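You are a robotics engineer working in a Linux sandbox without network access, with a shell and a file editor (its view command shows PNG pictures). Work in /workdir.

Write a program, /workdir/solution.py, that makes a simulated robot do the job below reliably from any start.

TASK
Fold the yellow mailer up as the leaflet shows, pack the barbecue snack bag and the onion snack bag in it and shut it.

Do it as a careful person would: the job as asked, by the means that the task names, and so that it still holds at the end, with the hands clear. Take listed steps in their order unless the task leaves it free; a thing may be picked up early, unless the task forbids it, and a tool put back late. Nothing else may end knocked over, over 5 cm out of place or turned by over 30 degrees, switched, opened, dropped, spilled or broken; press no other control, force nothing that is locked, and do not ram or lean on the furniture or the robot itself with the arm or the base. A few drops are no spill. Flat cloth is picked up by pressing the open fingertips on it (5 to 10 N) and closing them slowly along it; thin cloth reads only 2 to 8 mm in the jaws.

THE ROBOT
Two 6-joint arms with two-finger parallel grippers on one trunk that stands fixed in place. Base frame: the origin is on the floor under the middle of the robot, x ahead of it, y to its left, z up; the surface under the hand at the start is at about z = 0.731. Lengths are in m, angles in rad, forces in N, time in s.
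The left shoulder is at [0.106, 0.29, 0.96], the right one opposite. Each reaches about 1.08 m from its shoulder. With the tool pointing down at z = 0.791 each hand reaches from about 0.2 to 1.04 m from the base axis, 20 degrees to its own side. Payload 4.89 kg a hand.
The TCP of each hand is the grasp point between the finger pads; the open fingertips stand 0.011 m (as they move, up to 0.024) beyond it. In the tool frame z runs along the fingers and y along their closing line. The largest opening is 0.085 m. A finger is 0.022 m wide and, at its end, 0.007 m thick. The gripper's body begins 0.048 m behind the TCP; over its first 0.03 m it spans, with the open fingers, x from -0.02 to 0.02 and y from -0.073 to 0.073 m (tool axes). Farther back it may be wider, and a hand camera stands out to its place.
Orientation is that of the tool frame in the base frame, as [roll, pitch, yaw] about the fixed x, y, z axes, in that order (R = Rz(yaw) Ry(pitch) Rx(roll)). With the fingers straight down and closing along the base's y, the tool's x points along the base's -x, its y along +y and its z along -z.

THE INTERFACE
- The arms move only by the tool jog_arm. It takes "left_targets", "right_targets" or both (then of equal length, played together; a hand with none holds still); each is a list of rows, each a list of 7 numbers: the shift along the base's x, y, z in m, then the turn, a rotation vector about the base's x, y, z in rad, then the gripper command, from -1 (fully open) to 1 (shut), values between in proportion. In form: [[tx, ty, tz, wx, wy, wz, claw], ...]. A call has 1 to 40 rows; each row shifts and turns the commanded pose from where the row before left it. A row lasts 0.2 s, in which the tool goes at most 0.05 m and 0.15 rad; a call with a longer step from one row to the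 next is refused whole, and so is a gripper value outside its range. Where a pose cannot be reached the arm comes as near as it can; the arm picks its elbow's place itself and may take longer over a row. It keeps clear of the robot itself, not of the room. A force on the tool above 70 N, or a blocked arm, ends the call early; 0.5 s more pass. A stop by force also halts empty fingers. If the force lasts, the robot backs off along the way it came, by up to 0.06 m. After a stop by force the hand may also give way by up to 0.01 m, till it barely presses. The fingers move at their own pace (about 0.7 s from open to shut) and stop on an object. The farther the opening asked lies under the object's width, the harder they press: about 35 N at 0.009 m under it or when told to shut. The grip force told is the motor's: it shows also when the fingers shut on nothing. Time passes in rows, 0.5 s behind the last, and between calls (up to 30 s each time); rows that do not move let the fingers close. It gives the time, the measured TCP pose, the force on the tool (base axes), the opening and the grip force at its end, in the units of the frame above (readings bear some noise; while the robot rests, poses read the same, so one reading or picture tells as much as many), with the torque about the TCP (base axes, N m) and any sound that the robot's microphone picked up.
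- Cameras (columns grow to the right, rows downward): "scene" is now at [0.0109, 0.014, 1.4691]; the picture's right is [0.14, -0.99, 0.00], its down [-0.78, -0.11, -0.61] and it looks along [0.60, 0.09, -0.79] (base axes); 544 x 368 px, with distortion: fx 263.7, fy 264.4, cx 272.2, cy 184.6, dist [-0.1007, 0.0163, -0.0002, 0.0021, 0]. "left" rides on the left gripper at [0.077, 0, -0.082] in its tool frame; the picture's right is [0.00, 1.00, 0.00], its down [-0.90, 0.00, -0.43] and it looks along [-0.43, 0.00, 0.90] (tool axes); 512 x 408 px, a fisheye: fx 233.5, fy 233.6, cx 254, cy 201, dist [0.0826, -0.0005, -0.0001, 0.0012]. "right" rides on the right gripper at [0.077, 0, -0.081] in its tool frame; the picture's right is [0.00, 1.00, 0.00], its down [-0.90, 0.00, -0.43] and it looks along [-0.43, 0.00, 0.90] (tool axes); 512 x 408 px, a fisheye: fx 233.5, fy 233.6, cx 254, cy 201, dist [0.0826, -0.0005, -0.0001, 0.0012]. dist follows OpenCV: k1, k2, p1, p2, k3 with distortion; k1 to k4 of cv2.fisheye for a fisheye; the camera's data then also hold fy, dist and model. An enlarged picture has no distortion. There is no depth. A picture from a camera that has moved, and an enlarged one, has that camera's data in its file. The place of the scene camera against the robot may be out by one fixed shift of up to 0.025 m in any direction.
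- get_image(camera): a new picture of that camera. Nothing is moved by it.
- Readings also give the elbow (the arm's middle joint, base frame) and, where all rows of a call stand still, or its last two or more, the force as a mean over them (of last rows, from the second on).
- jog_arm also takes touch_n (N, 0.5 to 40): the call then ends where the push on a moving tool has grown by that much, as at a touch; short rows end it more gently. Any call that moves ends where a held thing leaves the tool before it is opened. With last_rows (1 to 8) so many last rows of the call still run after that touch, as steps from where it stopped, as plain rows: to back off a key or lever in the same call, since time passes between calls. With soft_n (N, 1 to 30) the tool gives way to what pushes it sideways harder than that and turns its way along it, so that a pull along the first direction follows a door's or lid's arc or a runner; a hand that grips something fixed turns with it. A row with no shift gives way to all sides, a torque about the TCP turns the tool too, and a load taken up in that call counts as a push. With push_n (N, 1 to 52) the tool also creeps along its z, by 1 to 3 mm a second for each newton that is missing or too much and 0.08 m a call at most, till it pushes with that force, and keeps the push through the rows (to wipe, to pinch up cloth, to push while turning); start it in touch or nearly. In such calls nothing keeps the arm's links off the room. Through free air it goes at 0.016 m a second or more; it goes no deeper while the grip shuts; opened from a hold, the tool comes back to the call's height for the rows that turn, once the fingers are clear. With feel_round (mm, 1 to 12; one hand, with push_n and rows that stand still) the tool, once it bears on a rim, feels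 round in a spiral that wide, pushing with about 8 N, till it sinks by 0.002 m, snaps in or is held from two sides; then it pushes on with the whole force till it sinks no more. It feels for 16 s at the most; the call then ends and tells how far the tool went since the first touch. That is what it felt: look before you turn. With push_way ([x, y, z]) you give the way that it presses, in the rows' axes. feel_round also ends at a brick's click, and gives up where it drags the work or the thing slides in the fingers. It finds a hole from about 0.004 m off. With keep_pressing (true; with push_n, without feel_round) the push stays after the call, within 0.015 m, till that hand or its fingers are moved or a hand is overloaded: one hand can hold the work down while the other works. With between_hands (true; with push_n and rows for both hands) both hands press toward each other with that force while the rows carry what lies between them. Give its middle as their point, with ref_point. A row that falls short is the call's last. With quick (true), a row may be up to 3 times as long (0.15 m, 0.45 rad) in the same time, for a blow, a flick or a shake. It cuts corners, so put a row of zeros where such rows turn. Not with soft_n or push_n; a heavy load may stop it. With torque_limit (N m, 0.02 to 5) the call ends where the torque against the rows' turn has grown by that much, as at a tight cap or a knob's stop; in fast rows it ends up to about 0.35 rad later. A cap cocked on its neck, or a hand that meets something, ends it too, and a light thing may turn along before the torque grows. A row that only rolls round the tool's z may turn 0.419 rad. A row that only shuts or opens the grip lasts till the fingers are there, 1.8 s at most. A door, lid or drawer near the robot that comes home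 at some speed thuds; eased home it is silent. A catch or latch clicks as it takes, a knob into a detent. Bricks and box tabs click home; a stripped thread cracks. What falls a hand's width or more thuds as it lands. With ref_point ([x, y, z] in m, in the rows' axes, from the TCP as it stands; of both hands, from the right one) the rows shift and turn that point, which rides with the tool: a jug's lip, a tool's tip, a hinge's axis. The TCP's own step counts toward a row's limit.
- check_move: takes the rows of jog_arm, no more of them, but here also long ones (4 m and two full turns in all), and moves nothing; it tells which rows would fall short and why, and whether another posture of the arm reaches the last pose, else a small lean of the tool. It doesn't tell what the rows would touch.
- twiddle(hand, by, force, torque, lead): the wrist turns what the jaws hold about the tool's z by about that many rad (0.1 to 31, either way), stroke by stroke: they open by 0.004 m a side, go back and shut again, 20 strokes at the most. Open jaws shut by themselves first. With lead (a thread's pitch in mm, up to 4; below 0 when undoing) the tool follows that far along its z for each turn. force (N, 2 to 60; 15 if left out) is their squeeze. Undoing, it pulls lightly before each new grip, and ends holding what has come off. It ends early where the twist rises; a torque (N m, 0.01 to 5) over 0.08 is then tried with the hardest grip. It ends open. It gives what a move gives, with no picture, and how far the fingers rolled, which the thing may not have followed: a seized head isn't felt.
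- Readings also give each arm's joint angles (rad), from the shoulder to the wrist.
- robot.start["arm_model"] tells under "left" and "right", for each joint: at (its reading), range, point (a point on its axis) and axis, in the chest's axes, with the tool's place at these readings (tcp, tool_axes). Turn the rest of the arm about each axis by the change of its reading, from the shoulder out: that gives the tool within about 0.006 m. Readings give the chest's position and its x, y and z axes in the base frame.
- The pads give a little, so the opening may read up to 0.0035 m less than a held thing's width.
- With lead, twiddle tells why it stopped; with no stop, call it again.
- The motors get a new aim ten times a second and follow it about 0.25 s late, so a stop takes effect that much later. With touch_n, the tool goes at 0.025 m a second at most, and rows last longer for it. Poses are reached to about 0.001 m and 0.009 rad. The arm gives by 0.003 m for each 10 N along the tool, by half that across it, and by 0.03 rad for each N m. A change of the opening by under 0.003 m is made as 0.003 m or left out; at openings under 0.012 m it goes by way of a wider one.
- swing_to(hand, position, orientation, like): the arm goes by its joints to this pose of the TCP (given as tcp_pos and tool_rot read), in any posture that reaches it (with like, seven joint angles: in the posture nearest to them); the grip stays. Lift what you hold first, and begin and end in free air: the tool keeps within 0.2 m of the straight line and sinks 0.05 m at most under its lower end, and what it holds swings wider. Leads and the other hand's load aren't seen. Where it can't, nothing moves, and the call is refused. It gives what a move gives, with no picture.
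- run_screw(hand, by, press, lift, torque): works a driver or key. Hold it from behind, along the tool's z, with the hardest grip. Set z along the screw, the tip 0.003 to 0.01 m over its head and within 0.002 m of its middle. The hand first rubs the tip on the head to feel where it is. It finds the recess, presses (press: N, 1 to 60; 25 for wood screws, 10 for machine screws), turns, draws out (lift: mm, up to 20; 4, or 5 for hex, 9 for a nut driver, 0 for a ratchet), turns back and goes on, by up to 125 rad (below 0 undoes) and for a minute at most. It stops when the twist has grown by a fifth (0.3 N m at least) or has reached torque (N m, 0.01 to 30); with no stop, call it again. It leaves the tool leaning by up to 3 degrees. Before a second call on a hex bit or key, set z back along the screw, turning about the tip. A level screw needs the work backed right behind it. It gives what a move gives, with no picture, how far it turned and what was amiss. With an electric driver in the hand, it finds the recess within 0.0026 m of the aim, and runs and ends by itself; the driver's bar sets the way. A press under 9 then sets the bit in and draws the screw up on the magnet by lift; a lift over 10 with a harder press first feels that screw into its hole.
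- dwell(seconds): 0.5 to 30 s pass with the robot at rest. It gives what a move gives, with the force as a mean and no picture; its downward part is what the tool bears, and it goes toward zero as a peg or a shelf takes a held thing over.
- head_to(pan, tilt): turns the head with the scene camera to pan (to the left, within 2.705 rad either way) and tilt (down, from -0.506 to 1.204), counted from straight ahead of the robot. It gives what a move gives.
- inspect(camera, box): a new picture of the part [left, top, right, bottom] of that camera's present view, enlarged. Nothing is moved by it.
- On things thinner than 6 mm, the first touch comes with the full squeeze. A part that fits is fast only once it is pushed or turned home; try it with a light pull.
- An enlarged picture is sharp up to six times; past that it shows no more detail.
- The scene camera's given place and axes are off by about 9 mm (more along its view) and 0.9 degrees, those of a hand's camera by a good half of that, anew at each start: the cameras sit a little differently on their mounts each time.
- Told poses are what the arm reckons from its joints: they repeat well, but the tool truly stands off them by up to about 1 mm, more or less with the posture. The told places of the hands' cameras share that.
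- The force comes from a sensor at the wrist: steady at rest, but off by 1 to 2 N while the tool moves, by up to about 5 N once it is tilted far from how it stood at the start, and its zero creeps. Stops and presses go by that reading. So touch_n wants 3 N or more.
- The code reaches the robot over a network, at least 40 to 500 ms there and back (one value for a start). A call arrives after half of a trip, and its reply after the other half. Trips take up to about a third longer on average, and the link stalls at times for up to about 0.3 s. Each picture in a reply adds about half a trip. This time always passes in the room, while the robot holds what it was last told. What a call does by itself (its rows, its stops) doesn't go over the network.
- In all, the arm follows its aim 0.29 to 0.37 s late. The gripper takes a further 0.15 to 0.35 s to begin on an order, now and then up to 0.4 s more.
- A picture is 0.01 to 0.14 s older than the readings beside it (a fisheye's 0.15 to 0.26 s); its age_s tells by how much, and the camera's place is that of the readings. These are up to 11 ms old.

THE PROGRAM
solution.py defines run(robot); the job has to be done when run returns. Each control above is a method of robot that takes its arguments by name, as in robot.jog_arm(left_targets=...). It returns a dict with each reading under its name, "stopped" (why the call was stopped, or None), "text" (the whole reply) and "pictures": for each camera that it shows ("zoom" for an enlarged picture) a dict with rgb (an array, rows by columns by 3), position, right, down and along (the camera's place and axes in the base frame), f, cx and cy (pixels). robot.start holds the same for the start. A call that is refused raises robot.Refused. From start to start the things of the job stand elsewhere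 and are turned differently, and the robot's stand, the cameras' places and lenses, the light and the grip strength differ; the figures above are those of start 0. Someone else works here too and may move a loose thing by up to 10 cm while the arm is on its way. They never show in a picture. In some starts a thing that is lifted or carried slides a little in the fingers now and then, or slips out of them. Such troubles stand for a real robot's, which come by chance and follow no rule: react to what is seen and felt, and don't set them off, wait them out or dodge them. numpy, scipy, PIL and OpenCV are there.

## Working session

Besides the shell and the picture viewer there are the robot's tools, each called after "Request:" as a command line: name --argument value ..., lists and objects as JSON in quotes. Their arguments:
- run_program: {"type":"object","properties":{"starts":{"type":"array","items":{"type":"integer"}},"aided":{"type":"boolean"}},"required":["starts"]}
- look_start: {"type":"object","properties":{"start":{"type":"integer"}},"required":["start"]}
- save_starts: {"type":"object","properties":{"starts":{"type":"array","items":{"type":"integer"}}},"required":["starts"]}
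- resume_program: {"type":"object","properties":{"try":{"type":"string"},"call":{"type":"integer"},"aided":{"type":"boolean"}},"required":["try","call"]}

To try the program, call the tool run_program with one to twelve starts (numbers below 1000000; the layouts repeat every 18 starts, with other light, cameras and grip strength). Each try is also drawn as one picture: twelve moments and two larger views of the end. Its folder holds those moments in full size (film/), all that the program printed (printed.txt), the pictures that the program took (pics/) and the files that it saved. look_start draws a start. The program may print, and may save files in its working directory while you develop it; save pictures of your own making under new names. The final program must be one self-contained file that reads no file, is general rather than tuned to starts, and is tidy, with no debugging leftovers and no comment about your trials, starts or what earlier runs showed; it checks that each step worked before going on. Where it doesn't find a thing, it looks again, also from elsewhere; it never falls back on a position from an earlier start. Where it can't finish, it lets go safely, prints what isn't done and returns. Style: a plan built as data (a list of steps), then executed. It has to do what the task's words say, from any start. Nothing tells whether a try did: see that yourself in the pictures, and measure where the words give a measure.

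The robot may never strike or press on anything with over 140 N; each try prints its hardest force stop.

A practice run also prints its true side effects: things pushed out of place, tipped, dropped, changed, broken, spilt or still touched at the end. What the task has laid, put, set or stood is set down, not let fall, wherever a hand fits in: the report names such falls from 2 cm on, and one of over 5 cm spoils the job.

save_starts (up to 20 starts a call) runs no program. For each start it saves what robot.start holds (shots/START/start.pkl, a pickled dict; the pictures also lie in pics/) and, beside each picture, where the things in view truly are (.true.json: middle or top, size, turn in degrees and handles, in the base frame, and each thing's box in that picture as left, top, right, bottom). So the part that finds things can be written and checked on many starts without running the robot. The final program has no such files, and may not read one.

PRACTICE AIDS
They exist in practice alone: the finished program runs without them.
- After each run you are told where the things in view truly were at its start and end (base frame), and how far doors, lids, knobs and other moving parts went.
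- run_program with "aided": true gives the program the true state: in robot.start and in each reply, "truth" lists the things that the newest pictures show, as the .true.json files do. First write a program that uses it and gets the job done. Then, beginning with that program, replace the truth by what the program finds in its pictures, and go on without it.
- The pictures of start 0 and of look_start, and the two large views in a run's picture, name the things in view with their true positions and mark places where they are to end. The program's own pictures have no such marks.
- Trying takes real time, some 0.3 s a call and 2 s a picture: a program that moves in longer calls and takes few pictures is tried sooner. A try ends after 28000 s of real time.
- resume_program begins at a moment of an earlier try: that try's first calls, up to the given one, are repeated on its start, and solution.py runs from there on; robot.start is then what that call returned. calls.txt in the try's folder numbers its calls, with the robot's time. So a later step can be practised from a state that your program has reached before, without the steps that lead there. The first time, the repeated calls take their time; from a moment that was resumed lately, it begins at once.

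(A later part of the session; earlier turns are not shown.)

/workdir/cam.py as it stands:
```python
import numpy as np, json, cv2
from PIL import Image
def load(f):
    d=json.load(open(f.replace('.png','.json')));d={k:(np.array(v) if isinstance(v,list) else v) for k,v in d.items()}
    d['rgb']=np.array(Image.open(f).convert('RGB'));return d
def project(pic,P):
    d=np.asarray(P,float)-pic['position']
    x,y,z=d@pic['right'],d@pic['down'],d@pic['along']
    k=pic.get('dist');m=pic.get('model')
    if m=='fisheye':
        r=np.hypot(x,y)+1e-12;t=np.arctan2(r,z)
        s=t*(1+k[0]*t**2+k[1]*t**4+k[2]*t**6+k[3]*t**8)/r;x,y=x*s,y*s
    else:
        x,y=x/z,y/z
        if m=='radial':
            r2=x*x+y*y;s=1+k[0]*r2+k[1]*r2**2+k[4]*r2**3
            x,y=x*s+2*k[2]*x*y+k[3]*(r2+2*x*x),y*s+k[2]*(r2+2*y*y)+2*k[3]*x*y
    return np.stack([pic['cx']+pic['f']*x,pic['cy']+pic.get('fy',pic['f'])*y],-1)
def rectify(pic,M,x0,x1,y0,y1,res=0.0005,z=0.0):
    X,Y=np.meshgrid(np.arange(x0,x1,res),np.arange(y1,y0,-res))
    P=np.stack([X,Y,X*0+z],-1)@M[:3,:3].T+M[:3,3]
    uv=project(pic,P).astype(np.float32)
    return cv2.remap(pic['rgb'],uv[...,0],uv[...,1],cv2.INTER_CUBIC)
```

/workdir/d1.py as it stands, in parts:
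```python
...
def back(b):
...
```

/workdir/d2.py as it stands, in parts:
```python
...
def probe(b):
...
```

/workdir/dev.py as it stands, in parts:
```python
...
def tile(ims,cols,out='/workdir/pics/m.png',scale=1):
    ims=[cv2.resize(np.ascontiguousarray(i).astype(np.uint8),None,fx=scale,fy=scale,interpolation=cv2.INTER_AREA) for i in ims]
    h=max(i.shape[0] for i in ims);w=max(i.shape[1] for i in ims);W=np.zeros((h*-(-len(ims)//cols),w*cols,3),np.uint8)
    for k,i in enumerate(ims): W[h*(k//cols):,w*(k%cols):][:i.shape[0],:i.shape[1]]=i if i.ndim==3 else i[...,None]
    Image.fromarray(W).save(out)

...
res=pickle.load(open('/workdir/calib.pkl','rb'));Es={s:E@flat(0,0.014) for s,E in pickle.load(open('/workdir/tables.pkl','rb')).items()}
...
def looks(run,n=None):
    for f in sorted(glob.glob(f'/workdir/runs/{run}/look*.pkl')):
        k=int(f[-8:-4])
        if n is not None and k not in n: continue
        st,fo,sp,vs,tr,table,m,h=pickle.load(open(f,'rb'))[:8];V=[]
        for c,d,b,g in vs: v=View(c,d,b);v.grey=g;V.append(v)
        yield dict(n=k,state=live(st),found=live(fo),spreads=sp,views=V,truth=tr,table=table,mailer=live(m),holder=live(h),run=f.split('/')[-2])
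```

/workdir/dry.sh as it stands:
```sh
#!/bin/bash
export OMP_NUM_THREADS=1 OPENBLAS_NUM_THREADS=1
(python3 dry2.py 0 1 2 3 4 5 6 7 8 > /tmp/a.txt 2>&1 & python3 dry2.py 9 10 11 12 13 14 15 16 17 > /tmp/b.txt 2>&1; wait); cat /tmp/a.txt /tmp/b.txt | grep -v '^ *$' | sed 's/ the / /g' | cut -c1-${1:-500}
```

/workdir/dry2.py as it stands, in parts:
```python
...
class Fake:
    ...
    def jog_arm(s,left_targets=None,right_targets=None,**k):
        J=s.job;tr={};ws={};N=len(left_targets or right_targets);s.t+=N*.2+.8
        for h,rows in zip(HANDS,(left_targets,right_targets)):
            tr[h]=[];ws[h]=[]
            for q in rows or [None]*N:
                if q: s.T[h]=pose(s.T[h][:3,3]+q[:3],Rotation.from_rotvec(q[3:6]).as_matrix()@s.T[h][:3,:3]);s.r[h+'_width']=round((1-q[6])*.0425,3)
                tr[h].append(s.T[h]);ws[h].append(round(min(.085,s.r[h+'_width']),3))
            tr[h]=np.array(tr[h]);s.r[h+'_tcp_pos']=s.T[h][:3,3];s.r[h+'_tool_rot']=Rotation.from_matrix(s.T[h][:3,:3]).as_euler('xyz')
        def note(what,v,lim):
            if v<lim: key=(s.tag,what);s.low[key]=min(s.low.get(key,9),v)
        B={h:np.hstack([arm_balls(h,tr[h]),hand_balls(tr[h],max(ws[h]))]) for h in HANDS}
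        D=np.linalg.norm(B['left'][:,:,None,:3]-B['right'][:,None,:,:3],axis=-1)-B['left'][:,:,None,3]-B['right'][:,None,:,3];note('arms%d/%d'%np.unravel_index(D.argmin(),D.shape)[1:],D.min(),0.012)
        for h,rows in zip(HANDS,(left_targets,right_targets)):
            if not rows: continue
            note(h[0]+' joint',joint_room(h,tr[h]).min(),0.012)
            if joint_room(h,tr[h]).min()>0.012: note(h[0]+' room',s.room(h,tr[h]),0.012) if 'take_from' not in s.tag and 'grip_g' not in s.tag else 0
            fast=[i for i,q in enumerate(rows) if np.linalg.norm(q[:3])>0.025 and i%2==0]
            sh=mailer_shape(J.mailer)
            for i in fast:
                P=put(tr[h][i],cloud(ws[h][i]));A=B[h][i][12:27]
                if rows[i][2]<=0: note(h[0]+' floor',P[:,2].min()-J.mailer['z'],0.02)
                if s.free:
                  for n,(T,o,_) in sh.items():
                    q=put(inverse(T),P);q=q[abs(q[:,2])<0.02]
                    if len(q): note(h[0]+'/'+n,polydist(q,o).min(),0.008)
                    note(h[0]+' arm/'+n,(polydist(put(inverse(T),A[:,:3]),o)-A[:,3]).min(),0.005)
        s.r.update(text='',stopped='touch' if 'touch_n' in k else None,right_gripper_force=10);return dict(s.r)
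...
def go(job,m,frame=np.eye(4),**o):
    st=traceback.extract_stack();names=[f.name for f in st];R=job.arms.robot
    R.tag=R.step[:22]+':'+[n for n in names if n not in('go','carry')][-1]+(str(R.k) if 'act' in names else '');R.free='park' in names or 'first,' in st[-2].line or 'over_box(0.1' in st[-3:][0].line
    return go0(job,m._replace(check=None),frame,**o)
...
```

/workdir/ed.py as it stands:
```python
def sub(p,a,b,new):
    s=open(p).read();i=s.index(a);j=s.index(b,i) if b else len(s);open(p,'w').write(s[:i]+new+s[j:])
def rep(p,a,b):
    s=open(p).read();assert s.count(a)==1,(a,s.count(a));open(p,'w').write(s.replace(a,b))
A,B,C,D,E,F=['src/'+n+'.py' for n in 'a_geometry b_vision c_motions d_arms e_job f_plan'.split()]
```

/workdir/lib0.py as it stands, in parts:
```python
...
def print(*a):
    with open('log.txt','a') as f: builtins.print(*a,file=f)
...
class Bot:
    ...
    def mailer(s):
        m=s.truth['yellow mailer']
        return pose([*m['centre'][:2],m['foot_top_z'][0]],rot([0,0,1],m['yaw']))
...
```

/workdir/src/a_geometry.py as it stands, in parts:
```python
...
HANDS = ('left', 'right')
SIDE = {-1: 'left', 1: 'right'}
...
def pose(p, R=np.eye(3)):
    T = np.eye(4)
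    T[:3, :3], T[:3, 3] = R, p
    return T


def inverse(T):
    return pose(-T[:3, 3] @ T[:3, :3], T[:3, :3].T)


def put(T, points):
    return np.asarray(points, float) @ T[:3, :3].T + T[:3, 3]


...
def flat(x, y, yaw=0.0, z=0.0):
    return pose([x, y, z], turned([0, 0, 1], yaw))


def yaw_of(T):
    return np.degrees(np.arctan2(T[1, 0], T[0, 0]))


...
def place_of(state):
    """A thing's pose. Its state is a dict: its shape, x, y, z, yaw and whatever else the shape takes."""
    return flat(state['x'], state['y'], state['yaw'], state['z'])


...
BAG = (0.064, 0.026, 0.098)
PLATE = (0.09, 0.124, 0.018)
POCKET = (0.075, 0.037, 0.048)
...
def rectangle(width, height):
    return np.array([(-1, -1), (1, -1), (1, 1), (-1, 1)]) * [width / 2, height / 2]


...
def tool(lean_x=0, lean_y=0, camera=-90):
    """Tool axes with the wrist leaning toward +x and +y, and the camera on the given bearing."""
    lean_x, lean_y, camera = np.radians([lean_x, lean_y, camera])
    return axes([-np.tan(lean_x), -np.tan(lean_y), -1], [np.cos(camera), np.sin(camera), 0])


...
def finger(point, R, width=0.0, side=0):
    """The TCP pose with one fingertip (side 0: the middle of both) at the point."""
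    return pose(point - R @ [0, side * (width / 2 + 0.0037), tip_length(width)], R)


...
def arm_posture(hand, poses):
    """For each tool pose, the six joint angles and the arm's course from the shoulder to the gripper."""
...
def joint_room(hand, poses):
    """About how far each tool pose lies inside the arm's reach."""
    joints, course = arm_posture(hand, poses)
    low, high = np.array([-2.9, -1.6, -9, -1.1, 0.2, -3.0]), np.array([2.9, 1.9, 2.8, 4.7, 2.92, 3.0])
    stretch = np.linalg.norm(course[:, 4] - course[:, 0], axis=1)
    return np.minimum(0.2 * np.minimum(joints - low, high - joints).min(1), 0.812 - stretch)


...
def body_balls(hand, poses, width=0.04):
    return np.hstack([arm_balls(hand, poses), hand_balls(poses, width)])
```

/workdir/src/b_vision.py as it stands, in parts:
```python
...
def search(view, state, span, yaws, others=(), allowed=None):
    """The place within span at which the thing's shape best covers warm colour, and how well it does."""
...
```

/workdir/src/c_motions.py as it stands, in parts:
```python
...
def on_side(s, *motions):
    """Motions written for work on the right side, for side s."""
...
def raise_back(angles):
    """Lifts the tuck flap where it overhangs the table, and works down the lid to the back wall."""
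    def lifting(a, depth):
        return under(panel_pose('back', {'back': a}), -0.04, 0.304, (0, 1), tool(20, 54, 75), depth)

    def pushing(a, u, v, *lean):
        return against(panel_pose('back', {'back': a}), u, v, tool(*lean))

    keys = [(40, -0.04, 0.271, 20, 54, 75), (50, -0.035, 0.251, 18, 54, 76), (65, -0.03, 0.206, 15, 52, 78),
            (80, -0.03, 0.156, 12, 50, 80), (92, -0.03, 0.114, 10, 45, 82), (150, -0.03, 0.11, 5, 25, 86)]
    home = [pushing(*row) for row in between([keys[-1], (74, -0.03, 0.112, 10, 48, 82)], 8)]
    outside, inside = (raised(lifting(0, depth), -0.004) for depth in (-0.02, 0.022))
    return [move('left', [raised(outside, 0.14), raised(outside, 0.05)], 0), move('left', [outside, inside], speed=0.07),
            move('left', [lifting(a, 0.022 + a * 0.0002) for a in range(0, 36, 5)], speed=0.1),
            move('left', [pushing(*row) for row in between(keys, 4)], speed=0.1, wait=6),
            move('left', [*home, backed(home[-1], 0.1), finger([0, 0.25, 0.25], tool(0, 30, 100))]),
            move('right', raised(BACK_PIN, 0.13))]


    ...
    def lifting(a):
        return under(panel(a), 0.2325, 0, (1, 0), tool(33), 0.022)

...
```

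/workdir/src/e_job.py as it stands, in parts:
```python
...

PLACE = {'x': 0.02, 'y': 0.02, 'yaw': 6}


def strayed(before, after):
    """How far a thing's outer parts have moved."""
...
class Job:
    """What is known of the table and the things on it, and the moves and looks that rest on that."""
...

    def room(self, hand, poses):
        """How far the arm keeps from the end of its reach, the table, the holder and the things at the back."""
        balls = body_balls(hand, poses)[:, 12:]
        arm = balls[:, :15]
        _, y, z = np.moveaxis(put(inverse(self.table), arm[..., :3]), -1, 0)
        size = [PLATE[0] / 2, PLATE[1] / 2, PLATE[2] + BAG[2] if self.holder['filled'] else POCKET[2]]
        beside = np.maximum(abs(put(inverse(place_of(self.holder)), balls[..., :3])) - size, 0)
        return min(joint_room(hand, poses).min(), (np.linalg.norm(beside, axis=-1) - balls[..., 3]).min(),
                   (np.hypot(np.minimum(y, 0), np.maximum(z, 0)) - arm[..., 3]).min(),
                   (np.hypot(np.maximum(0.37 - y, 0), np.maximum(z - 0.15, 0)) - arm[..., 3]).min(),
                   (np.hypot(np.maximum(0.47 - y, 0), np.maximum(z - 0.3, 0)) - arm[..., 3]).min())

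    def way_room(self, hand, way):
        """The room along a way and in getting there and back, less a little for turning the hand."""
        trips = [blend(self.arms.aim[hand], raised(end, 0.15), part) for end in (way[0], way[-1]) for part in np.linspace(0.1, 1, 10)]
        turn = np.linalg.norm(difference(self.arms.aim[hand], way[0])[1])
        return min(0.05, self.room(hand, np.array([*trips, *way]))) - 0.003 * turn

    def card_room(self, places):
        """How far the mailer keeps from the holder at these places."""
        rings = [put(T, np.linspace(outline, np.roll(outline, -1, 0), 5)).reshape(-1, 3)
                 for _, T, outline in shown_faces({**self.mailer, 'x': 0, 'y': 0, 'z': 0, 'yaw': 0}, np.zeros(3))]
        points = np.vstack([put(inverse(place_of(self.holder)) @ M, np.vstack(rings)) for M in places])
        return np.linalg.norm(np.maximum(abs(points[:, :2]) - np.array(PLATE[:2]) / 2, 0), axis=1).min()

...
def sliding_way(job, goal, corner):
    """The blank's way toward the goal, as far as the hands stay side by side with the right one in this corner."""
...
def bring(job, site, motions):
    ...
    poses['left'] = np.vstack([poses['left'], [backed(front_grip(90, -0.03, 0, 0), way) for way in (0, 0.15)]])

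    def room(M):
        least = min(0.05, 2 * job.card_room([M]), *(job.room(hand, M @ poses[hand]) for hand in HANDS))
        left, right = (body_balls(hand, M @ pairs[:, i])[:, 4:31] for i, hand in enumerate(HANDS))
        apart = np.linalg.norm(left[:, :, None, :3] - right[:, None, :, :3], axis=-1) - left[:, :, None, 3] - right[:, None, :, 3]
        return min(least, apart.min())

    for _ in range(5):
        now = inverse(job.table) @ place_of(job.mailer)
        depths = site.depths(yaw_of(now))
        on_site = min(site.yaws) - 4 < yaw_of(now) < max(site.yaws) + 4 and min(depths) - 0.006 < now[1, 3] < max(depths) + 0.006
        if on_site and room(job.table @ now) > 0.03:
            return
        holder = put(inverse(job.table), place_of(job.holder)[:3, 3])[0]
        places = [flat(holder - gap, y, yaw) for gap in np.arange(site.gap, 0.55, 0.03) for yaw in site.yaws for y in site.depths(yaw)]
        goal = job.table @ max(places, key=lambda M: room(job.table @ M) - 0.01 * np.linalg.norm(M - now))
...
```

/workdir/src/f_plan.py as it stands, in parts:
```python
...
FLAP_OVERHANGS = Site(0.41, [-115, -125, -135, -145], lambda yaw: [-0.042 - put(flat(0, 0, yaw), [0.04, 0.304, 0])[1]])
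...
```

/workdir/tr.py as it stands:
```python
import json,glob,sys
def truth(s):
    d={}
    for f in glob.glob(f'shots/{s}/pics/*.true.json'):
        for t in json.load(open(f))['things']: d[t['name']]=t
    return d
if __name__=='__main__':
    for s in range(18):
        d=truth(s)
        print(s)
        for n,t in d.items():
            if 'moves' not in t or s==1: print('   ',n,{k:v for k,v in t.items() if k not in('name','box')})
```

Request:
run_program --starts '[13]' --aided true

```text
start 13: the program ran to its end; ended at 27 s after 262 calls; force stops 0; side effects: none; picture: runs/045_start13/film.png
truly, at the start (base frame, m): yellow mailer middle [0.649, 0.031, 0.727], turned -105.0 degrees; barbecue snack bag middle [0.675, -0.269, 0.793], turned 85.0 degrees; yellow mailer inside top [0.653, 0.03, 0.728], turned -105.0 degrees; onion snack bag middle [0.609, -0.263, 0.793], turned 85.0 degrees; bag spout middle [0.771, -0.448, 0.759], turned -96.0 degrees; yellow mailer left front ear middle [0.589, 0.158, 0.727], turned to -0.0 degrees (shut 90.0, open 0.0); yellow mailer front wall middle [0.561, 0.054, 0.727], turned to 0.0 degrees (shut 90.0, open 0.0); wooden bag holder middle [0.642, -0.266, 0.75], turned 85.0 degrees; spacer sleeve middle [0.818, -0.523, 0.794], turned -96.0 degrees; yellow mailer left outer wall middle [0.68, 0.149, 0.727], turned to -0.0 degrees (shut 90.0, open 0.0); yellow mailer left wall top middle [0.689, 0.186, 0.727], turned to 0.0 degrees (shut 90.0, open 0.0); yellow mailer left inner wall middle [0.699, 0.222, 0.727], turned to 0.0 degrees (shut 90.0, open 0.0); yellow mailer right front ear middle [0.535, -0.051, 0.727], turned to -0.0 degrees (shut 90.0, open 0.0); yellow mailer left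 back ear middle [0.764, 0.113, 0.727], turned to 0.0 degrees (shut 90.0, open 0.0); yellow mailer right inner wall middle [0.599, -0.161, 0.727], turned to 0.0 degrees (shut 90.0, open 0.0); yellow mailer back wall middle [0.738, 0.008, 0.727], turned to -0.0 degrees (shut 90.0, open 0.0)
truly, at the end (base frame, m): yellow mailer middle [0.649, 0.031, 0.727], turned -105.0 degrees; barbecue snack bag middle [0.675, -0.269, 0.793], turned 85.0 degrees; yellow mailer inside top [0.653, 0.03, 0.728], turned -105.0 degrees; onion snack bag middle [0.609, -0.263, 0.793], turned 85.0 degrees; yellow mailer right inner wall middle [0.599, -0.161, 0.727], turned to 0.0 degrees (shut 90.0, open 0.0); yellow mailer right wall top middle [0.609, -0.124, 0.727], turned to 0.0 degrees (shut 90.0, open 0.0); yellow mailer right outer wall middle [0.619, -0.087, 0.727], turned to -0.0 degrees (shut 90.0, open 0.0); wooden bag holder middle [0.642, -0.266, 0.75], turned 85.0 degrees; yellow mailer right front ear middle [0.535, -0.051, 0.727], turned to -0.0 degrees (shut 90.0, open 0.0); yellow mailer right back ear middle [0.709, -0.097, 0.727], turned to 0.0 degrees (shut 90.0, open 0.0); yellow mailer right lid wing middle [0.8, -0.117, 0.727], turned to 0.0 degrees (shut 90.0, open 0.0); yellow mailer front wall middle [0.561, 0.054, 0.727], turned to 0.0 degrees (shut 90.0, open 0.0); yellow mailer back wall middle [0.738, 0.008, 0.727], turned to -0.0 degrees (shut 90.0, open 0.0); yellow mailer lid middle [0.826, -0.015, 0.727], turned to -0.0 degrees (shut 90.0, open 0.0); bag spout middle [0.771, -0.448, 0.759], turned -96.0 degrees; yellow mailer left front ear middle [0.589, 0.158, 0.727], turned to -0.0 degrees (shut 90.0, open 0.0)
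truly, parts that move: yellow mailer left front ear turns from 90 (shut) to 0 (open) degrees: -0 at the start, -0 to -0 on the way, -0 at the end; yellow mailer front wall turns from 90 (shut) to 0 (open) degrees: 0 at the start, 0 to 0 on the way, 0 at the end; yellow mailer left outer wall turns from 90 (shut) to 0 (open) degrees: -0 at the start, -0 to -0 on the way, -0 at the end; yellow mailer left wall top turns from 90 (shut) to 0 (open) degrees: 0 at the start, 0 to 0 on the way, 0 at the end; yellow mailer left inner wall turns from 90 (shut) to 0 (open) degrees: 0 at the start, 0 to 0 on the way, 0 at the end; yellow mailer right front ear turns from 90 (shut) to 0 (open) degrees: -0 at the start, -0 to -0 on the way, -0 at the end; yellow mailer left back ear turns from 90 (shut) to 0 (open) degrees: 0 at the start, 0 to 0 on the way, 0 at the end; yellow mailer right inner wall turns from 90 (shut) to 0 (open) degrees: 0 at the start, 0 to 0 on the way, 0 at the end
```

```bash
cd /workdir && python3 - <<'EOF'
exec(open('dev.py').read())
P=pickle.load(open(glob.glob('runs/045*/probe.pkl')[0],'rb'))
for Ts,t in P[:4]: print(t[:400].replace('\n',' | '))
import collections
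print(collections.Counter(re.sub(r'[\d.]+','#',m) for Ts,t in P for m in re.findall(r'row \d+: ([^;)]*)',t)[:1]))
EOF
```

```text
right hand would fall short: row 35, 36, 37, 38, 39, 40 (row 35: the arm would meet the robot's body; short by 0.013 m and 0.0 rad; no clear posture reaches the last pose from here)
right hand would fall short: row 37, 38, 39, 40 (row 37: joint 6 at its end (1 is at the shoulder); short by 0.012 m and 0.017 rad; another posture of the arm reaches the last pose)
right hand would fall short: row 7, 8, 9, 10, 11, 12, 13, 14, 15, 16, 17, 18, 19, 20, 21, 22, 23, 24, 25, 26, 27, 28, 29, 30, 31, 32, 33, 34, 35, 36, 37, 38, 39, 40 (row 7: the arm would meet the other arm; short by 0.004 m and 0.0 rad; no clear posture reaches the last pose from here)
right hand would fall short: row 30, 31, 32, 33, 34, 35, 36, 37, 38, 39, 40 (row 30: the arm would meet the robot's body; short by 0.004 m and 0.0 rad; no clear posture reaches the last pose from here)
Counter({"the arm would meet the robot's body": 137, 'joint # at its end (# is at the shoulder': 52, 'the arm would meet the other arm': 25})
```

```bash
cd /workdir && cat > t3.py <<'EOF'
exec(open('dev.py').read())
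from scipy.optimize import least_squares
P=pickle.load(open(glob.glob('runs/045*/probe.pkl')[0],'rb'))
H={}
for Ts,t in P:
    m=re.search(r'\(row (\d+): ([^;)]*).*?short by ([\d.]+)',t)
    if m and int(m[1])>3: H.setdefault(m[2][:7] if 'joint' in m[2] else m[2][-5:],[]).append(pose([min(.01,float(m[3])),0,0])@Ts[int(m[1])-1])
print({k:len(v) for k,v in H.items()})
for k,v in H.items():
    if 'joint' in k: print(k,np.percentile(joint_room('right',np.array(v)),[0,10,50,90,100]))
Lb=body_balls('left',pose([0.45,0.8,1.1],tool(0,0,180))[None])[0];Bo=body_balls('right',np.array(H['r arm']))
print('other',np.sort((np.linalg.norm(Bo[:,:,None,:3]-Lb[:,:3],axis=-1)-Bo[:,:,None,3]-Lb[:,3]).min((1,2))).round(3))
Bb=body_balls('right',np.array(H[' body']))[:,12:]
im=np.full((600,1200,3),255,np.uint8)
for b in Bb:
    for x,y,z,r in b:
        if abs(y)<0.45: cv2.circle(im,(int(100+x*1000),int(600-(z-0.7)*1000)),int(r*1000),(0,0,255) if abs(y)>.12 else (255,0,0),1)
        if abs(z-.96)<.05: cv2.circle(im,(int(750+x*600),int(300-y*600)),int(r*600),(0,0,255),1)
tile([im],1,scale=.8)
def sd(p):
    q=np.maximum(abs(Bb[...,:3]-[0,0,p[3]])-[p[0],0.42,p[2]],0);return (np.linalg.norm(q,axis=-1)-Bb[...,3]).min(1)-p[1]
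r=least_squares(sd,[0.1,0.02,0.08,0.96],loss='soft_l1',f_scale=.005);print(r.x,np.percentile(sd(r.x),[0,5,25,50,75,95,100]))
EOF
python3 t3.py
```

```text
{' body': 135, 'joint 6': 18, 'r arm': 24}
joint 6 [-0.0171 -0.0168 -0.0153 -0.014  -0.0139]
other [-0.025 -0.024 -0.02  -0.018 -0.018 -0.004 -0.003 -0.002 -0.001 -0.001 -0.     0.001  0.005  0.006  0.011  0.012  0.013  0.015  0.016  0.019  0.02   0.021  0.021  0.024]
[ 0.2928 -0.0599  1.1928  0.0148] [-0.0048 -0.0048 -0.0016  0.0001  0.0019  0.0138  0.0507]
```

View /workdir/pics/m.png

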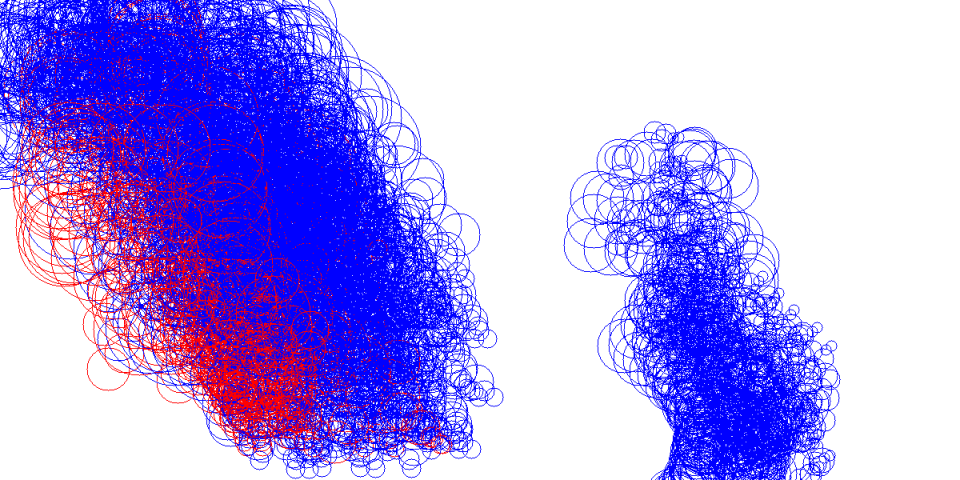

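```bash
cd /workdir && cat >> t3.py <<'EOF'
Ts=np.array(H[' body']);F=body_balls('right',Ts);W=F[:,18:]
own=(np.linalg.norm(W[:,:,None,:3]-F[:,None,:7,:3],axis=-1)-W[:,:,None,3]-F[:,None,:7,3]).min((1,2))
def cyl(W,top=0.96): return (np.linalg.norm(np.stack([W[...,0]-0.06,abs(W[...,1])-0.42,np.maximum(W[...,2]-top,0)],-1),axis=-1)-W[...,3]-0.075).min(1)
c=cyl(F[:,12:]);g=np.minimum(own,c);print(np.sort((g*1000).round()).astype(int))
im=np.full((600,1200,3),255,np.uint8)
for b in F[g>0.025][:,10:]:
    for x,y,z,r in b:
        cv2.circle(im,(int(200+x*1000),int(600-(z-0.7)*1000)),int(r*1000),(0,0,255) if abs(y)>.12 else (255,0,0),1)
        cv2.circle(im,(int(850+x*600),int(300-y*600)),int(r*600),(0,0,255) if z<1 else (0,150,0),1)
tile([im],1,scale=.7)
EOF
python3 t3.py | tail -4
```

```text
[ 0.2928 -0.0599  1.1928  0.0148] [-0.0048 -0.0048 -0.0016  0.0001  0.0019  0.0138  0.0507]
[ -2   0   1   1   2   2   3   3   4   4   4   4   4   5   5   5   5   5   5   5   5   6   6   6   6   6   6   6   6   6   6   6   6   6   6   7   7   7   7   7   7   7   7   7   7   7   7   7   7
   7   7   7   8   8   8   8   8   8   8   8   8   8   8   9   9   9   9  14  14  16  16  17  17  18  19  19  20  20  20  20  21  22  22  24  24  24  24  26  27  27  29  30  33  39  54  55  59  63
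  71  78  81  86  88  89  96 102 103 104 108 115 117 120 121 123 125 133 136 157 163 167 168 168 171 172 175 177 179 181 181 181 187 188 189 199 217]
```

View /workdir/pics/m.png

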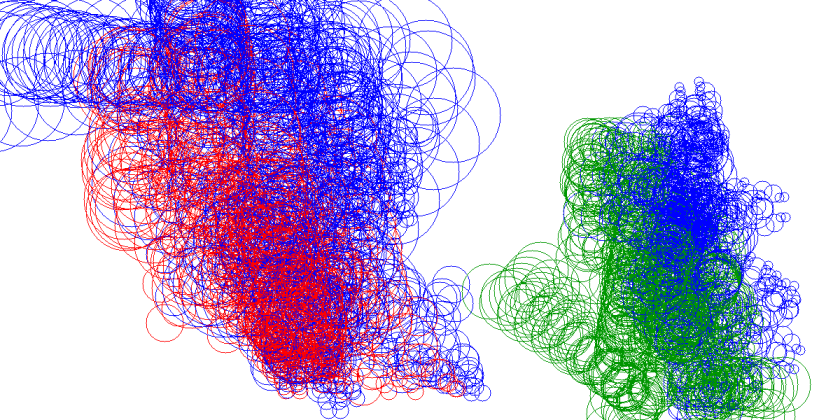

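```bash
cd /workdir && cat >> t3.py <<'EOF'
U=F[g>0.031][:,4:]
def parts(p,U):
    beam=(np.hypot(np.maximum(U[...,0]-p[0],0),np.maximum(U[...,2]-p[1],0))-U[...,3]).min(1)
    mast=(np.hypot(U[...,0]-p[2],U[...,1])-U[...,3]-p[3]).min(1)
    head=(np.linalg.norm(U[...,:3]-[p[4],0,p[5]],axis=-1)-U[...,3]-p[6]).min(1)
    return np.array([beam,mast,head])
rng=np.random.default_rng(0);best=min((least_squares(lambda p:parts(p,U).min(0),np.array([.13,.8,-.12,.05,0,1.47,.08])+rng.normal(0,.03,7),loss='soft_l1',f_scale=.005) for _ in range(40)),key=lambda r:r.cost)
print(best.x);print((parts(best.x,U).min(0)*1000).round(),parts(best.x,U).argmin(0));print(parts(best.x,F[:,4:]).min(1))
print('own',np.sort(own[own<c]*1000).round()[:45],'cyl',np.sort(c[c<own]*1000).round()[:70])
for n,call in((10,75),(14,72)):
    L=[l for l in looks(f'044_start{n}') if l['n']<call][-1];M=place_of(L['found'])
    ms=on_side(-1,raise_back)[0]({});X=body_balls('right',M@np.vstack([m.paths['right'] for m in ms[:3]]))
    print(n,(parts(best.x,X[:,4:])*1000).round()[0],(cyl(X[:,12:])*1000).round())
EOF
python3 t3.py | tail -n +8
```

```text
[ 0.1683  0.8015 -0.0901  0.0279  0.0192  1.4574  0.1266]
[  2.   8.   1.  -0.   5.  25.  18.  -6.   8.   5.   4. -16.   3. -10. -18. -14.   7. -13.  -3.   1.  -6. -15.  -6.   5.   8.  -3.   6.   4.   4.   3.  -4.  -2.  -9.   9.   8.  -3. -16.   0.   1.
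 -15.  -9.  -9.   6.] [0 0 1 0 0 0 0 1 0 1 1 0 0 0 0 1 0 1 0 1 0 1 1 0 0 0 1 1 1 0 0 0 0 1 1 0 0 0 0 1 0 1 1]
[-0.0176 -0.0148  0.0042]
own [-2. -0.  1.  1.  2.  2.  3.  3.  4.  4.  4.  4.  4.  5.  5.  5.  5.  5.  5.  5.  5.  6.  6.  6.  6.  6.  6.  6.  6.  6.  6.  6.  6.  6.  6.  7.  7.  7.  7.  7.  7.  7.  7.  7.  7.] cyl [ 27.  39. 103. 104. 115. 121. 123. 125. 163. 168. 171. 177. 181. 187. 217.]
10 [ 92.   7. -23.  -6.  -6.  -4.   4.  18.  35.  54.  73.  92.] [168. 181. 185. 222. 222. 218. 215. 214. 215. 219. 223. 229.]
14 [ 40. -17. -58. -58. -58. -58. -46. -25.  -5.  14.  33.  52.] [178. 178. 178. 166. 166. 166. 166. 165. 164. 164. 164. 164.]
```

```bash
cd /workdir && cat >> t3.py <<'EOF'
print('----')
def parts(p,U):
    beam=(np.hypot(np.maximum(U[...,0]-p[0],0),np.maximum(U[...,2]-p[1],0))-U[...,3]-p[4]).min(1)
    mast=(np.hypot(np.maximum(U[...,0]-p[2],0),np.maximum(abs(U[...,1])-p[3],0))-U[...,3]-p[5]).min(1)
    return np.array([beam,mast])
best=min((least_squares(lambda p:parts(p,U).min(0),np.array([.13,.8,-.12,.05,0.02,0.02])+rng.normal(0,.04,6),loss='soft_l1',f_scale=.003) for _ in range(150)),key=lambda r:r.cost)
print(best.x,best.cost);q=parts(best.x,U);p=best.x
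for k in(0,1):
  rows=[]
  for u,d in zip(U[q.argmin(0)==k],q.min(0)[q.argmin(0)==k]):
    i=parts(p,u[:,None])[k].argmin();rows.append('%d:%d,%d,%d>%d'%(i+4,*(u[i,:3]*100).round(),d*1000))
  print(*sorted(rows))
EOF
python3 t3.py | sed -n '/----/,$p'
```

```text
----
[ 0.2266  1.0761  0.1429 -0.8129 -0.0577  0.4049] 0.00019457558828256256
14:17,-4,107>-3 15:18,-11,106>-2 15:20,-25,107>-2 15:23,-5,104>0 16:20,-22,106>0 16:20,-24,107>0 16:21,-26,106>0 16:22,-27,97>0 18:23,-45,84>2 21:-1,-9,107>0 21:-2,-1,100>0 21:-2,6,102>0 21:-3,-5,106>0 21:-3,7,107>0 21:10,-4,105>0 21:13,-12,101>0 21:14,8,101>0 21:15,-13,100>0 21:15,-5,92>0 21:17,-11,92>0 21:17,-15,98>0 21:17,-18,86>0 21:17,0,102>0 21:17,7,94>0 21:20,-8,85>0 21:21,-14,84>0 21:21,-6,84>0 21:23,5,88>0 21:8,-4,102>0 24:2,0,108>2 27:11,10,109>20 27:11,12,106>10 27:11,13,106>10 27:8,-12,107>10 27:9,13,107>10 4:1,-21,109>-5 4:2,-21,110>1 4:24,-29,108>-1 4:3,-21,110>2 4:5,-21,109>1 4:6,-20,109>-3 4:6,-20,109>0 4:7,-20,109>-3
```

```bash
cd /workdir && python3 - <<'EOF'
s=open('t3.py').read()
s=s.replace("np.array([.13,.8,-.12,.05,0.02,0.02])+rng.normal(0,.04,6),loss","np.clip(np.array([.13,.8,-.12,.05,0.02,0.02])+rng.normal(0,.04,6),[-.19,.51,-.39,.001,.001,.001],[.29,.89,-0.011,.3,.2,.2]),bounds=([-.2,.5,-.4,0,0,0],[.3,.9,-0.01,.4,.3,.3]),loss")
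open('t3.py','w').write(s)
EOF
python3 t3.py | sed -n '/----/,$p'
```

```text
----
[ 0.1681  0.8018 -0.0701  0.0249  0.      0.    ] 0.0006139073806267932
18:23,-42,86>24 18:23,-45,84>17 21:17,-18,86>2 21:20,-8,85>2 21:21,-14,84>-3 21:21,-6,84>-3 26:19,15,83>-16 29:12,-7,82>-6 29:17,-10,81>-17 29:18,14,79>-15 29:18,15,78>-10 29:19,-10,79>-1 29:19,-12,82>0 29:20,2,80>0 30:19,4,79>-8 31:18,1,80>1 33:19,13,82>4 34:20,21,80>7 37:17,0,81>-9 37:18,1,81>-3 37:18,23,82>0 37:18,3,83>7 37:19,2,82>5 37:20,26,80>6 38:19,-1,81>-2 38:19,6,82>7
21:-1,3,121>-2 21:-1,4,118>0 21:-2,-1,100>-7 21:-2,5,117>1 21:-2,5,120>1 21:-2,6,102>1 21:-3,7,107>2 22:-1,-4,111>7 22:-2,0,106>-6 22:0,-5,109>11 23:-3,-7,117>0 8:-10,-10,123>3 8:-13,-10,122>4 8:-2,-7,122>-12 8:-5,-8,123>-18 8:-7,-9,123>-12 8:-8,-10,123>-2
```

```bash
cd /workdir && python3 - <<'EOF'
exec(open('ed.py').read())
s=open(A).read()
s=s.rstrip('\n')+'''


def gaps(these, those):
    """For each pose, the least gap between two sets of balls."""
    apart = np.linalg.norm(these[:, :, None, :3] - those[:, None, :, :3], axis=-1)
    return (apart - these[:, :, None, 3] - those[:, None, :, 3]).min((1, 2))


def trunk_room(balls):
    """How far an arm keeps from the robot's crossbeam, its camera mast and its own shoulder."""
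    x, y, z, radius = np.moveaxis(balls[:, 8:], -1, 0)
    beam, mast = np.hypot(np.maximum(x - 0.173, 0), np.maximum(z - 0.806, 0)), np.hypot(x + 0.09, y) - 0.033
    return min((np.minimum(beam, mast) - radius).min(), gaps(balls[:, :7], balls[:, 18:]).min() - 0.012)


'''
open(A,'w').write(s)
sub(E,"    def room(self, hand, poses):","    def way_room",'''    def room(self, hand, poses):
        """How far the arm keeps from the end of its reach, the robot, the holder, the table and the things at its back."""
        balls = body_balls(hand, poses)
        arm = balls[:, 12:27]
        _, y, z = np.moveaxis(put(inverse(self.table), arm[..., :3]), -1, 0)
        ledges = [np.hypot(np.maximum(depth - y, 0), np.maximum(z - height, 0)) for depth, height in LEDGES]
        size = [PLATE[0] / 2, PLATE[1] / 2, PLATE[2] + BAG[2] if self.holder['filled'] else POCKET[2]]
        beside = np.linalg.norm(np.maximum(abs(put(inverse(place_of(self.holder)), balls[..., :3])) - size, 0), axis=-1)
        return min(joint_room(hand, poses).min(), trunk_room(balls), (beside - balls[..., 3]).min(), (ledges - arm[..., 3]).min())

''')
rep(E,"PLACE = {'x': 0.02, 'y': 0.02, 'yaw': 6}\n","""PLACE = {'x': 0.02, 'y': 0.02, 'yaw': 6}
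# From these distances behind the table's edge on, the arms keep above these heights.
LEDGES = ((0, 0), (0.37, 0.15), (0.47, 0.3))
""")
sub(E,"        left, right = (body_balls(hand, M @ pairs","    for _ in range(5):",'''        return min(least, gaps(*(body_balls(hand, M @ pairs[:, i])[:, :31] for i, hand in enumerate(HANDS))).min() - 0.005)

''')
rep('dry2.py',"note(h[0]+' joint',joint_room(h,tr[h]).min(),0.012)","note(h[0]+' joint',joint_room(h,tr[h]).min(),0.012);note(h[0]+' trunk',trunk_room(B[h]),0.015)")
rep('dry2.py',"D.min(),0.012)","D.min(),0.025)")
rep('dry2.py',"if joint_room(h,tr[h]).min()>0.012:","if min(trunk_room(B[h]),joint_room(h,tr[h]).min())>0.012:")
rep('dry2.py',"R.step[:22]","R.step.replace('the ','').replace('fold ','')[:14]")
EOF
./dry.sh 500
```

```text
0 610s cpu 8 0.32,0.09,0 | 0.53,0.17,-125 | 0.48,0.17,0 | | 0.36,0.09,-16 | 0.36,0.09,-32 | | | 0.27,0.13,-32 | | | | | |
     raise back wal:act3 r trunk -8; raise back wal:act3 r joint 5
1 575s cpu 4 0.38,0.10,0 | 0.53,0.17,-125 | 0.48,0.13,-8 | | 0.33,0.09,-32 | | | | | | | | | |
2 574s cpu 4 0.38,0.09,0 | 0.53,0.12,-115 | 0.54,0.09,-8 | | 0.54,0.09,16 | | | | | | | | | |
3 597s cpu 5 0.32,0.09,0 | 0.50,0.17,-125 | 0.33,0.09,-8 | | 0.54,0.09,16 | | | | 0.45,0.09,16 | | | | | |
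4 586s cpu 5 0.38,0.09,0 | 0.44,0.20,-135 | 0.51,0.13,-8 | | 0.42,0.09,-24 | | | | 0.30,0.09,-24 | | | | | |
5 604s cpu 7 0.32,0.10,0 | 0.47,0.20,-135 | 0.27,0.09,-24 | 0.27,0.09,-16 | 0.39,0.09,-16 | | | | 0.30,0.13,-16 | | | | | |
6 577s cpu 4 0.38,0.10,0 | 0.44,0.17,-125 | 0.45,0.09,-16 | | 0.39,0.09,-24 | | | | | | | | | |
7 594s cpu 7 0.38,0.09,0 | 0.53,0.17,-125 | 0.45,0.13,-8 | | 0.54,0.09,16 | | | | 0.36,0.13,-16 | | | | | |
     raise back wal:act3 r trunk -29
8 623s cpu 9 0.41,0.10,0 | 0.44,0.20,-135 | 0.36,0.13,0 | | 0.45,0.09,16 | 0.39,0.09,24 | 0.45,0.09,-8 | | 0.30,0.09,-8 | | | | | |
9 605s cpu 8 0.32,0.10,0 | 0.47,0.12,-115 | 0.33,0.09,-16 | | 0.33,0.09,-24 | 0.36,0.09,-32 | | | 0.27,0.13,-32 | | | | | |
     raise back wal:act3 r trunk 3; raise back wal:act3 r room 5
TROUBLE raise front wa:slide_blank right hand cannot reach there
10 33s cpu 0 
11 578s cpu 4 0.32,0.10,0 | 0.50,0.20,-135 | 0.54,0.13,-8 | | 0.39,0.09,-32 | | | | | | | | | |
     raise back wal:act3 r trunk 6
12 590s cpu 5 0.35,0.10,0 | 0.53,0.12,-115 | 0.51,0.09,-8 | | 0.54,0.09,16 | | | | 0.51,0.09,16 | | | | | |
13 578s cpu 4 0.38,0.09,0 | 0.53,0.17,-125 | 0.54,0.09,-16 | | 0.42,0.09,-24 | | | | | | | | | |
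TROUBLE raise back wal:act2 left hand cannot reach there
14 96s cpu 0 0.32,0.09,0 | 0.53,0.17,-125
     raise front wa:act3 r trunk 9
15 576s cpu 4 0.53,0.10,0 | 0.53,0.12,-115 | 0.54,0.09,-16 | | 0.54,0.09,16 | | | | | | | | | |
     raise back wal:act3 r joint -5; raise back wal:act3 r trunk -30
16 567s cpu 2 0.53,0.10,0 | 0.47,0.17,-125 | 0.48,0.09,-16 | | | | | | | | | | | |
TROUBLE raise back wal:act2 left hand cannot reach there
17 97s cpu 0 0.44,0.09,0 | 0.53,0.17,-125
     raise front wa:act3 arms1/25 14; raise front wa:act3 arms0/23 15; raise front wa:act3 r trunk 9
```

```bash
cd /workdir && cat > t4.py <<'EOF'
exec(open('dev.py').read())
def mk(n):
    J=Job.__new__(Job);t=truth(n)['wooden bag holder']
    J.table=Es[n];J.mailer=dict(res[n],shape=mailer_shape);J.holder=dict(res[n],shape=holder_shape,x=t['centre'][0],y=t['centre'][1],yaw=t['yaw'],filled=(-1,1));return J
def why(J,hand,P):
    r=[J.room(hand,p[None]) for p in P];i=int(np.argmin(r));b=body_balls(hand,P[i][None])
    k='joint%s'%arm_posture(hand,P[i][None])[0][0].round(1) if abs(joint_room(hand,P[i][None])[0]-r[i])<1e-9 else ('shoulder' if abs(gaps(b[:,:7],b[:,18:])[0]-.012-r[i])<1e-9 else 'beam' if abs(trunk_room(b)-r[i])<1e-9 else 'env')
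    return '%s %d #%d/%d %s'%(hand[0],r[i]*1000,i,len(P),k)
def best(site,motions,ns=range(18),st={'front':87},gmax=0.55):
    moves=[m for f in motions for m in f({'front':87,'back':86,'flap':68})]
    poses={h:np.vstack([m.paths[h] for m in moves if h in m.paths]) for h in HANDS}
    for n in ns:
        J=mk(n);J.mailer.update(st);hx=put(inverse(J.table),place_of(J.holder)[:3,3])[0]
        C=[(g,y,a) for g in np.arange(site.gap,gmax,.03) for a in site.yaws for y in site.depths(a)]
        f=lambda c:min(2*J.card_room([M:=J.table@flat(hx-c[0],*c[1:])]),*(J.room(h,M@poses[h]) for h in HANDS))
        c=max(C,key=f);M=J.table@flat(hx-c[0],*c[1:])
        if f(c)<0.035: print(n,np.round(c,2),M[:2,3].round(2),'card %d'%(J.card_room([M])*1000),*[why(J,h,M@poses[h]) for h in HANDS])
EOF
cat > t5.py <<'EOF'
exec(open('t4.py').read())
for n in range(18): J=mk(n);print(n,'edge %.2f'%-inverse(J.table)[1,3],'holder',(put(inverse(J.table),place_of(J.holder)[:3,3])[:2]-[inverse(J.table)[0,3],0]).round(2),round(yaw_of(J.table)),end='; ')
print()
best(FLAP_OVERHANGS._replace(gap=0.35),on_side(-1,pin_for_back,raise_back))
EOF
python3 - <<'EOF'
exec(open('ed.py').read())
rep(C,"(0, 1), tool(20, 54, 75), depth)","(0, 1), tool(20, 30 + a * 24 / 35, 75), depth)")
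EOF
python3 t5.py
```

```text
0 edge 0.39 holder [0.07 0.22] -85; 1 edge 0.45 holder [0.13 0.18] -86; 2 edge 0.51 holder [0.25 0.12] -103; 3 edge 0.54 holder [0.16 0.15] -103; 4 edge 0.50 holder [0.2  0.17] -78; 5 edge 0.45 holder [0.19 0.24] -79; 6 edge 0.53 holder [0.18 0.15] -95; 7 edge 0.37 holder [0.1  0.11] -95; 8 edge 0.53 holder [0.06 0.15] -100; 9 edge 0.39 holder [0.02 0.21] -101; 10 edge 0.46 holder [0.21 0.19] -88; 11 edge 0.44 holder [0.23 0.15] -82; 12 edge 0.50 holder [0.2  0.15] -103; 13 edge 0.48 holder [0.19 0.18] -96; 14 edge 0.37 holder [0.14 0.15] -81; 15 edge 0.43 holder [0.24 0.12] -105; 16 edge 0.46 holder [0.28 0.2 ] -89; 17 edge 0.37 holder [0.16 0.14] -85; 
14 [   0.53    0.2  -135.  ] [0.5  0.47] card 210 l 23 #3/5 joint[-1.3  0.4  2.7  2.8  1.  -2. ] r 18 #3/55 beam
17 [   0.53    0.2  -135.  ] [0.54 0.41] card 216 l 28 #1/5 joint[-1.1  0.2  2.7  2.7  1.  -1.9] r 21 #3/55 beam
```

```bash
cd /workdir && python3 - <<'EOF'
exec(open('ed.py').read())
rep(C,"for depth in (-0.02, 0.022))","for depth in (-0.02, 0.026))")
rep(C,"lifting(a, 0.022 + a * 0.0002)","lifting(a, 0.026 + a * 0.0001)")
EOF
cat > t5.py <<'EOF'
exec(open('t4.py').read())
J=mk(10);hx=put(inverse(J.table),place_of(J.holder)[:3,3])[0]
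for gap in(.32,.41):
  for corner in rectangle(0.274, 0.117):
    way=sliding_way(J,J.table@flat(hx-gap,.095,0),corner)
    if way is not None:
        print(gap,corner,[(round(hx-w[0,3],2),round(w[1,3],2),round(yaw_of(w))) for w in inverse(J.table)@way[[0,1,len(way)//2,-1]]].__repr__().replace('np.float64',''))
        for s,hand in SIDE.items():
            print('  ',[why(J,hand,way@finger([*(s*corner),0],tool(0,0,b)))[:22] for b in(-90,0,90,180)])
EOF
python3 t5.py
```

```text
0.32 [-0.137   0.0585] [((0.33), (0.17), -123), ((0.4), (0.17), -123), ((0.4), (0.15), -109), ((0.4), (0.17), -89)]
   ['l 89 #2/15 joint[-0.1 ', 'l 89 #2/15 joint[-0.1 ', 'l 89 #2/15 joint[-0.1 ', 'l -23 #12/15 joint[0. ']
   ['r 10 #14/15 env', 'r 10 #14/15 env', 'r 10 #14/15 env', 'r 10 #14/15 env']
0.41 [-0.137   0.0585] [((0.33), (0.17), -123), ((0.41), (0.17), -123), ((0.41), (0.15), -109), ((0.41), (0.17), -89)]
   ['l 88 #2/15 joint[-0.1 ', 'l 88 #2/15 joint[-0.1 ', 'l 88 #2/15 joint[-0.1 ', 'l -24 #13/15 joint[ 0.']
   ['r 5 #14/15 joint[0.5 1', 'r 5 #14/15 joint[0.5 1', 'r 5 #14/15 joint[ 0.5 ', 'r 5 #14/15 joint[ 0.5 ']
```

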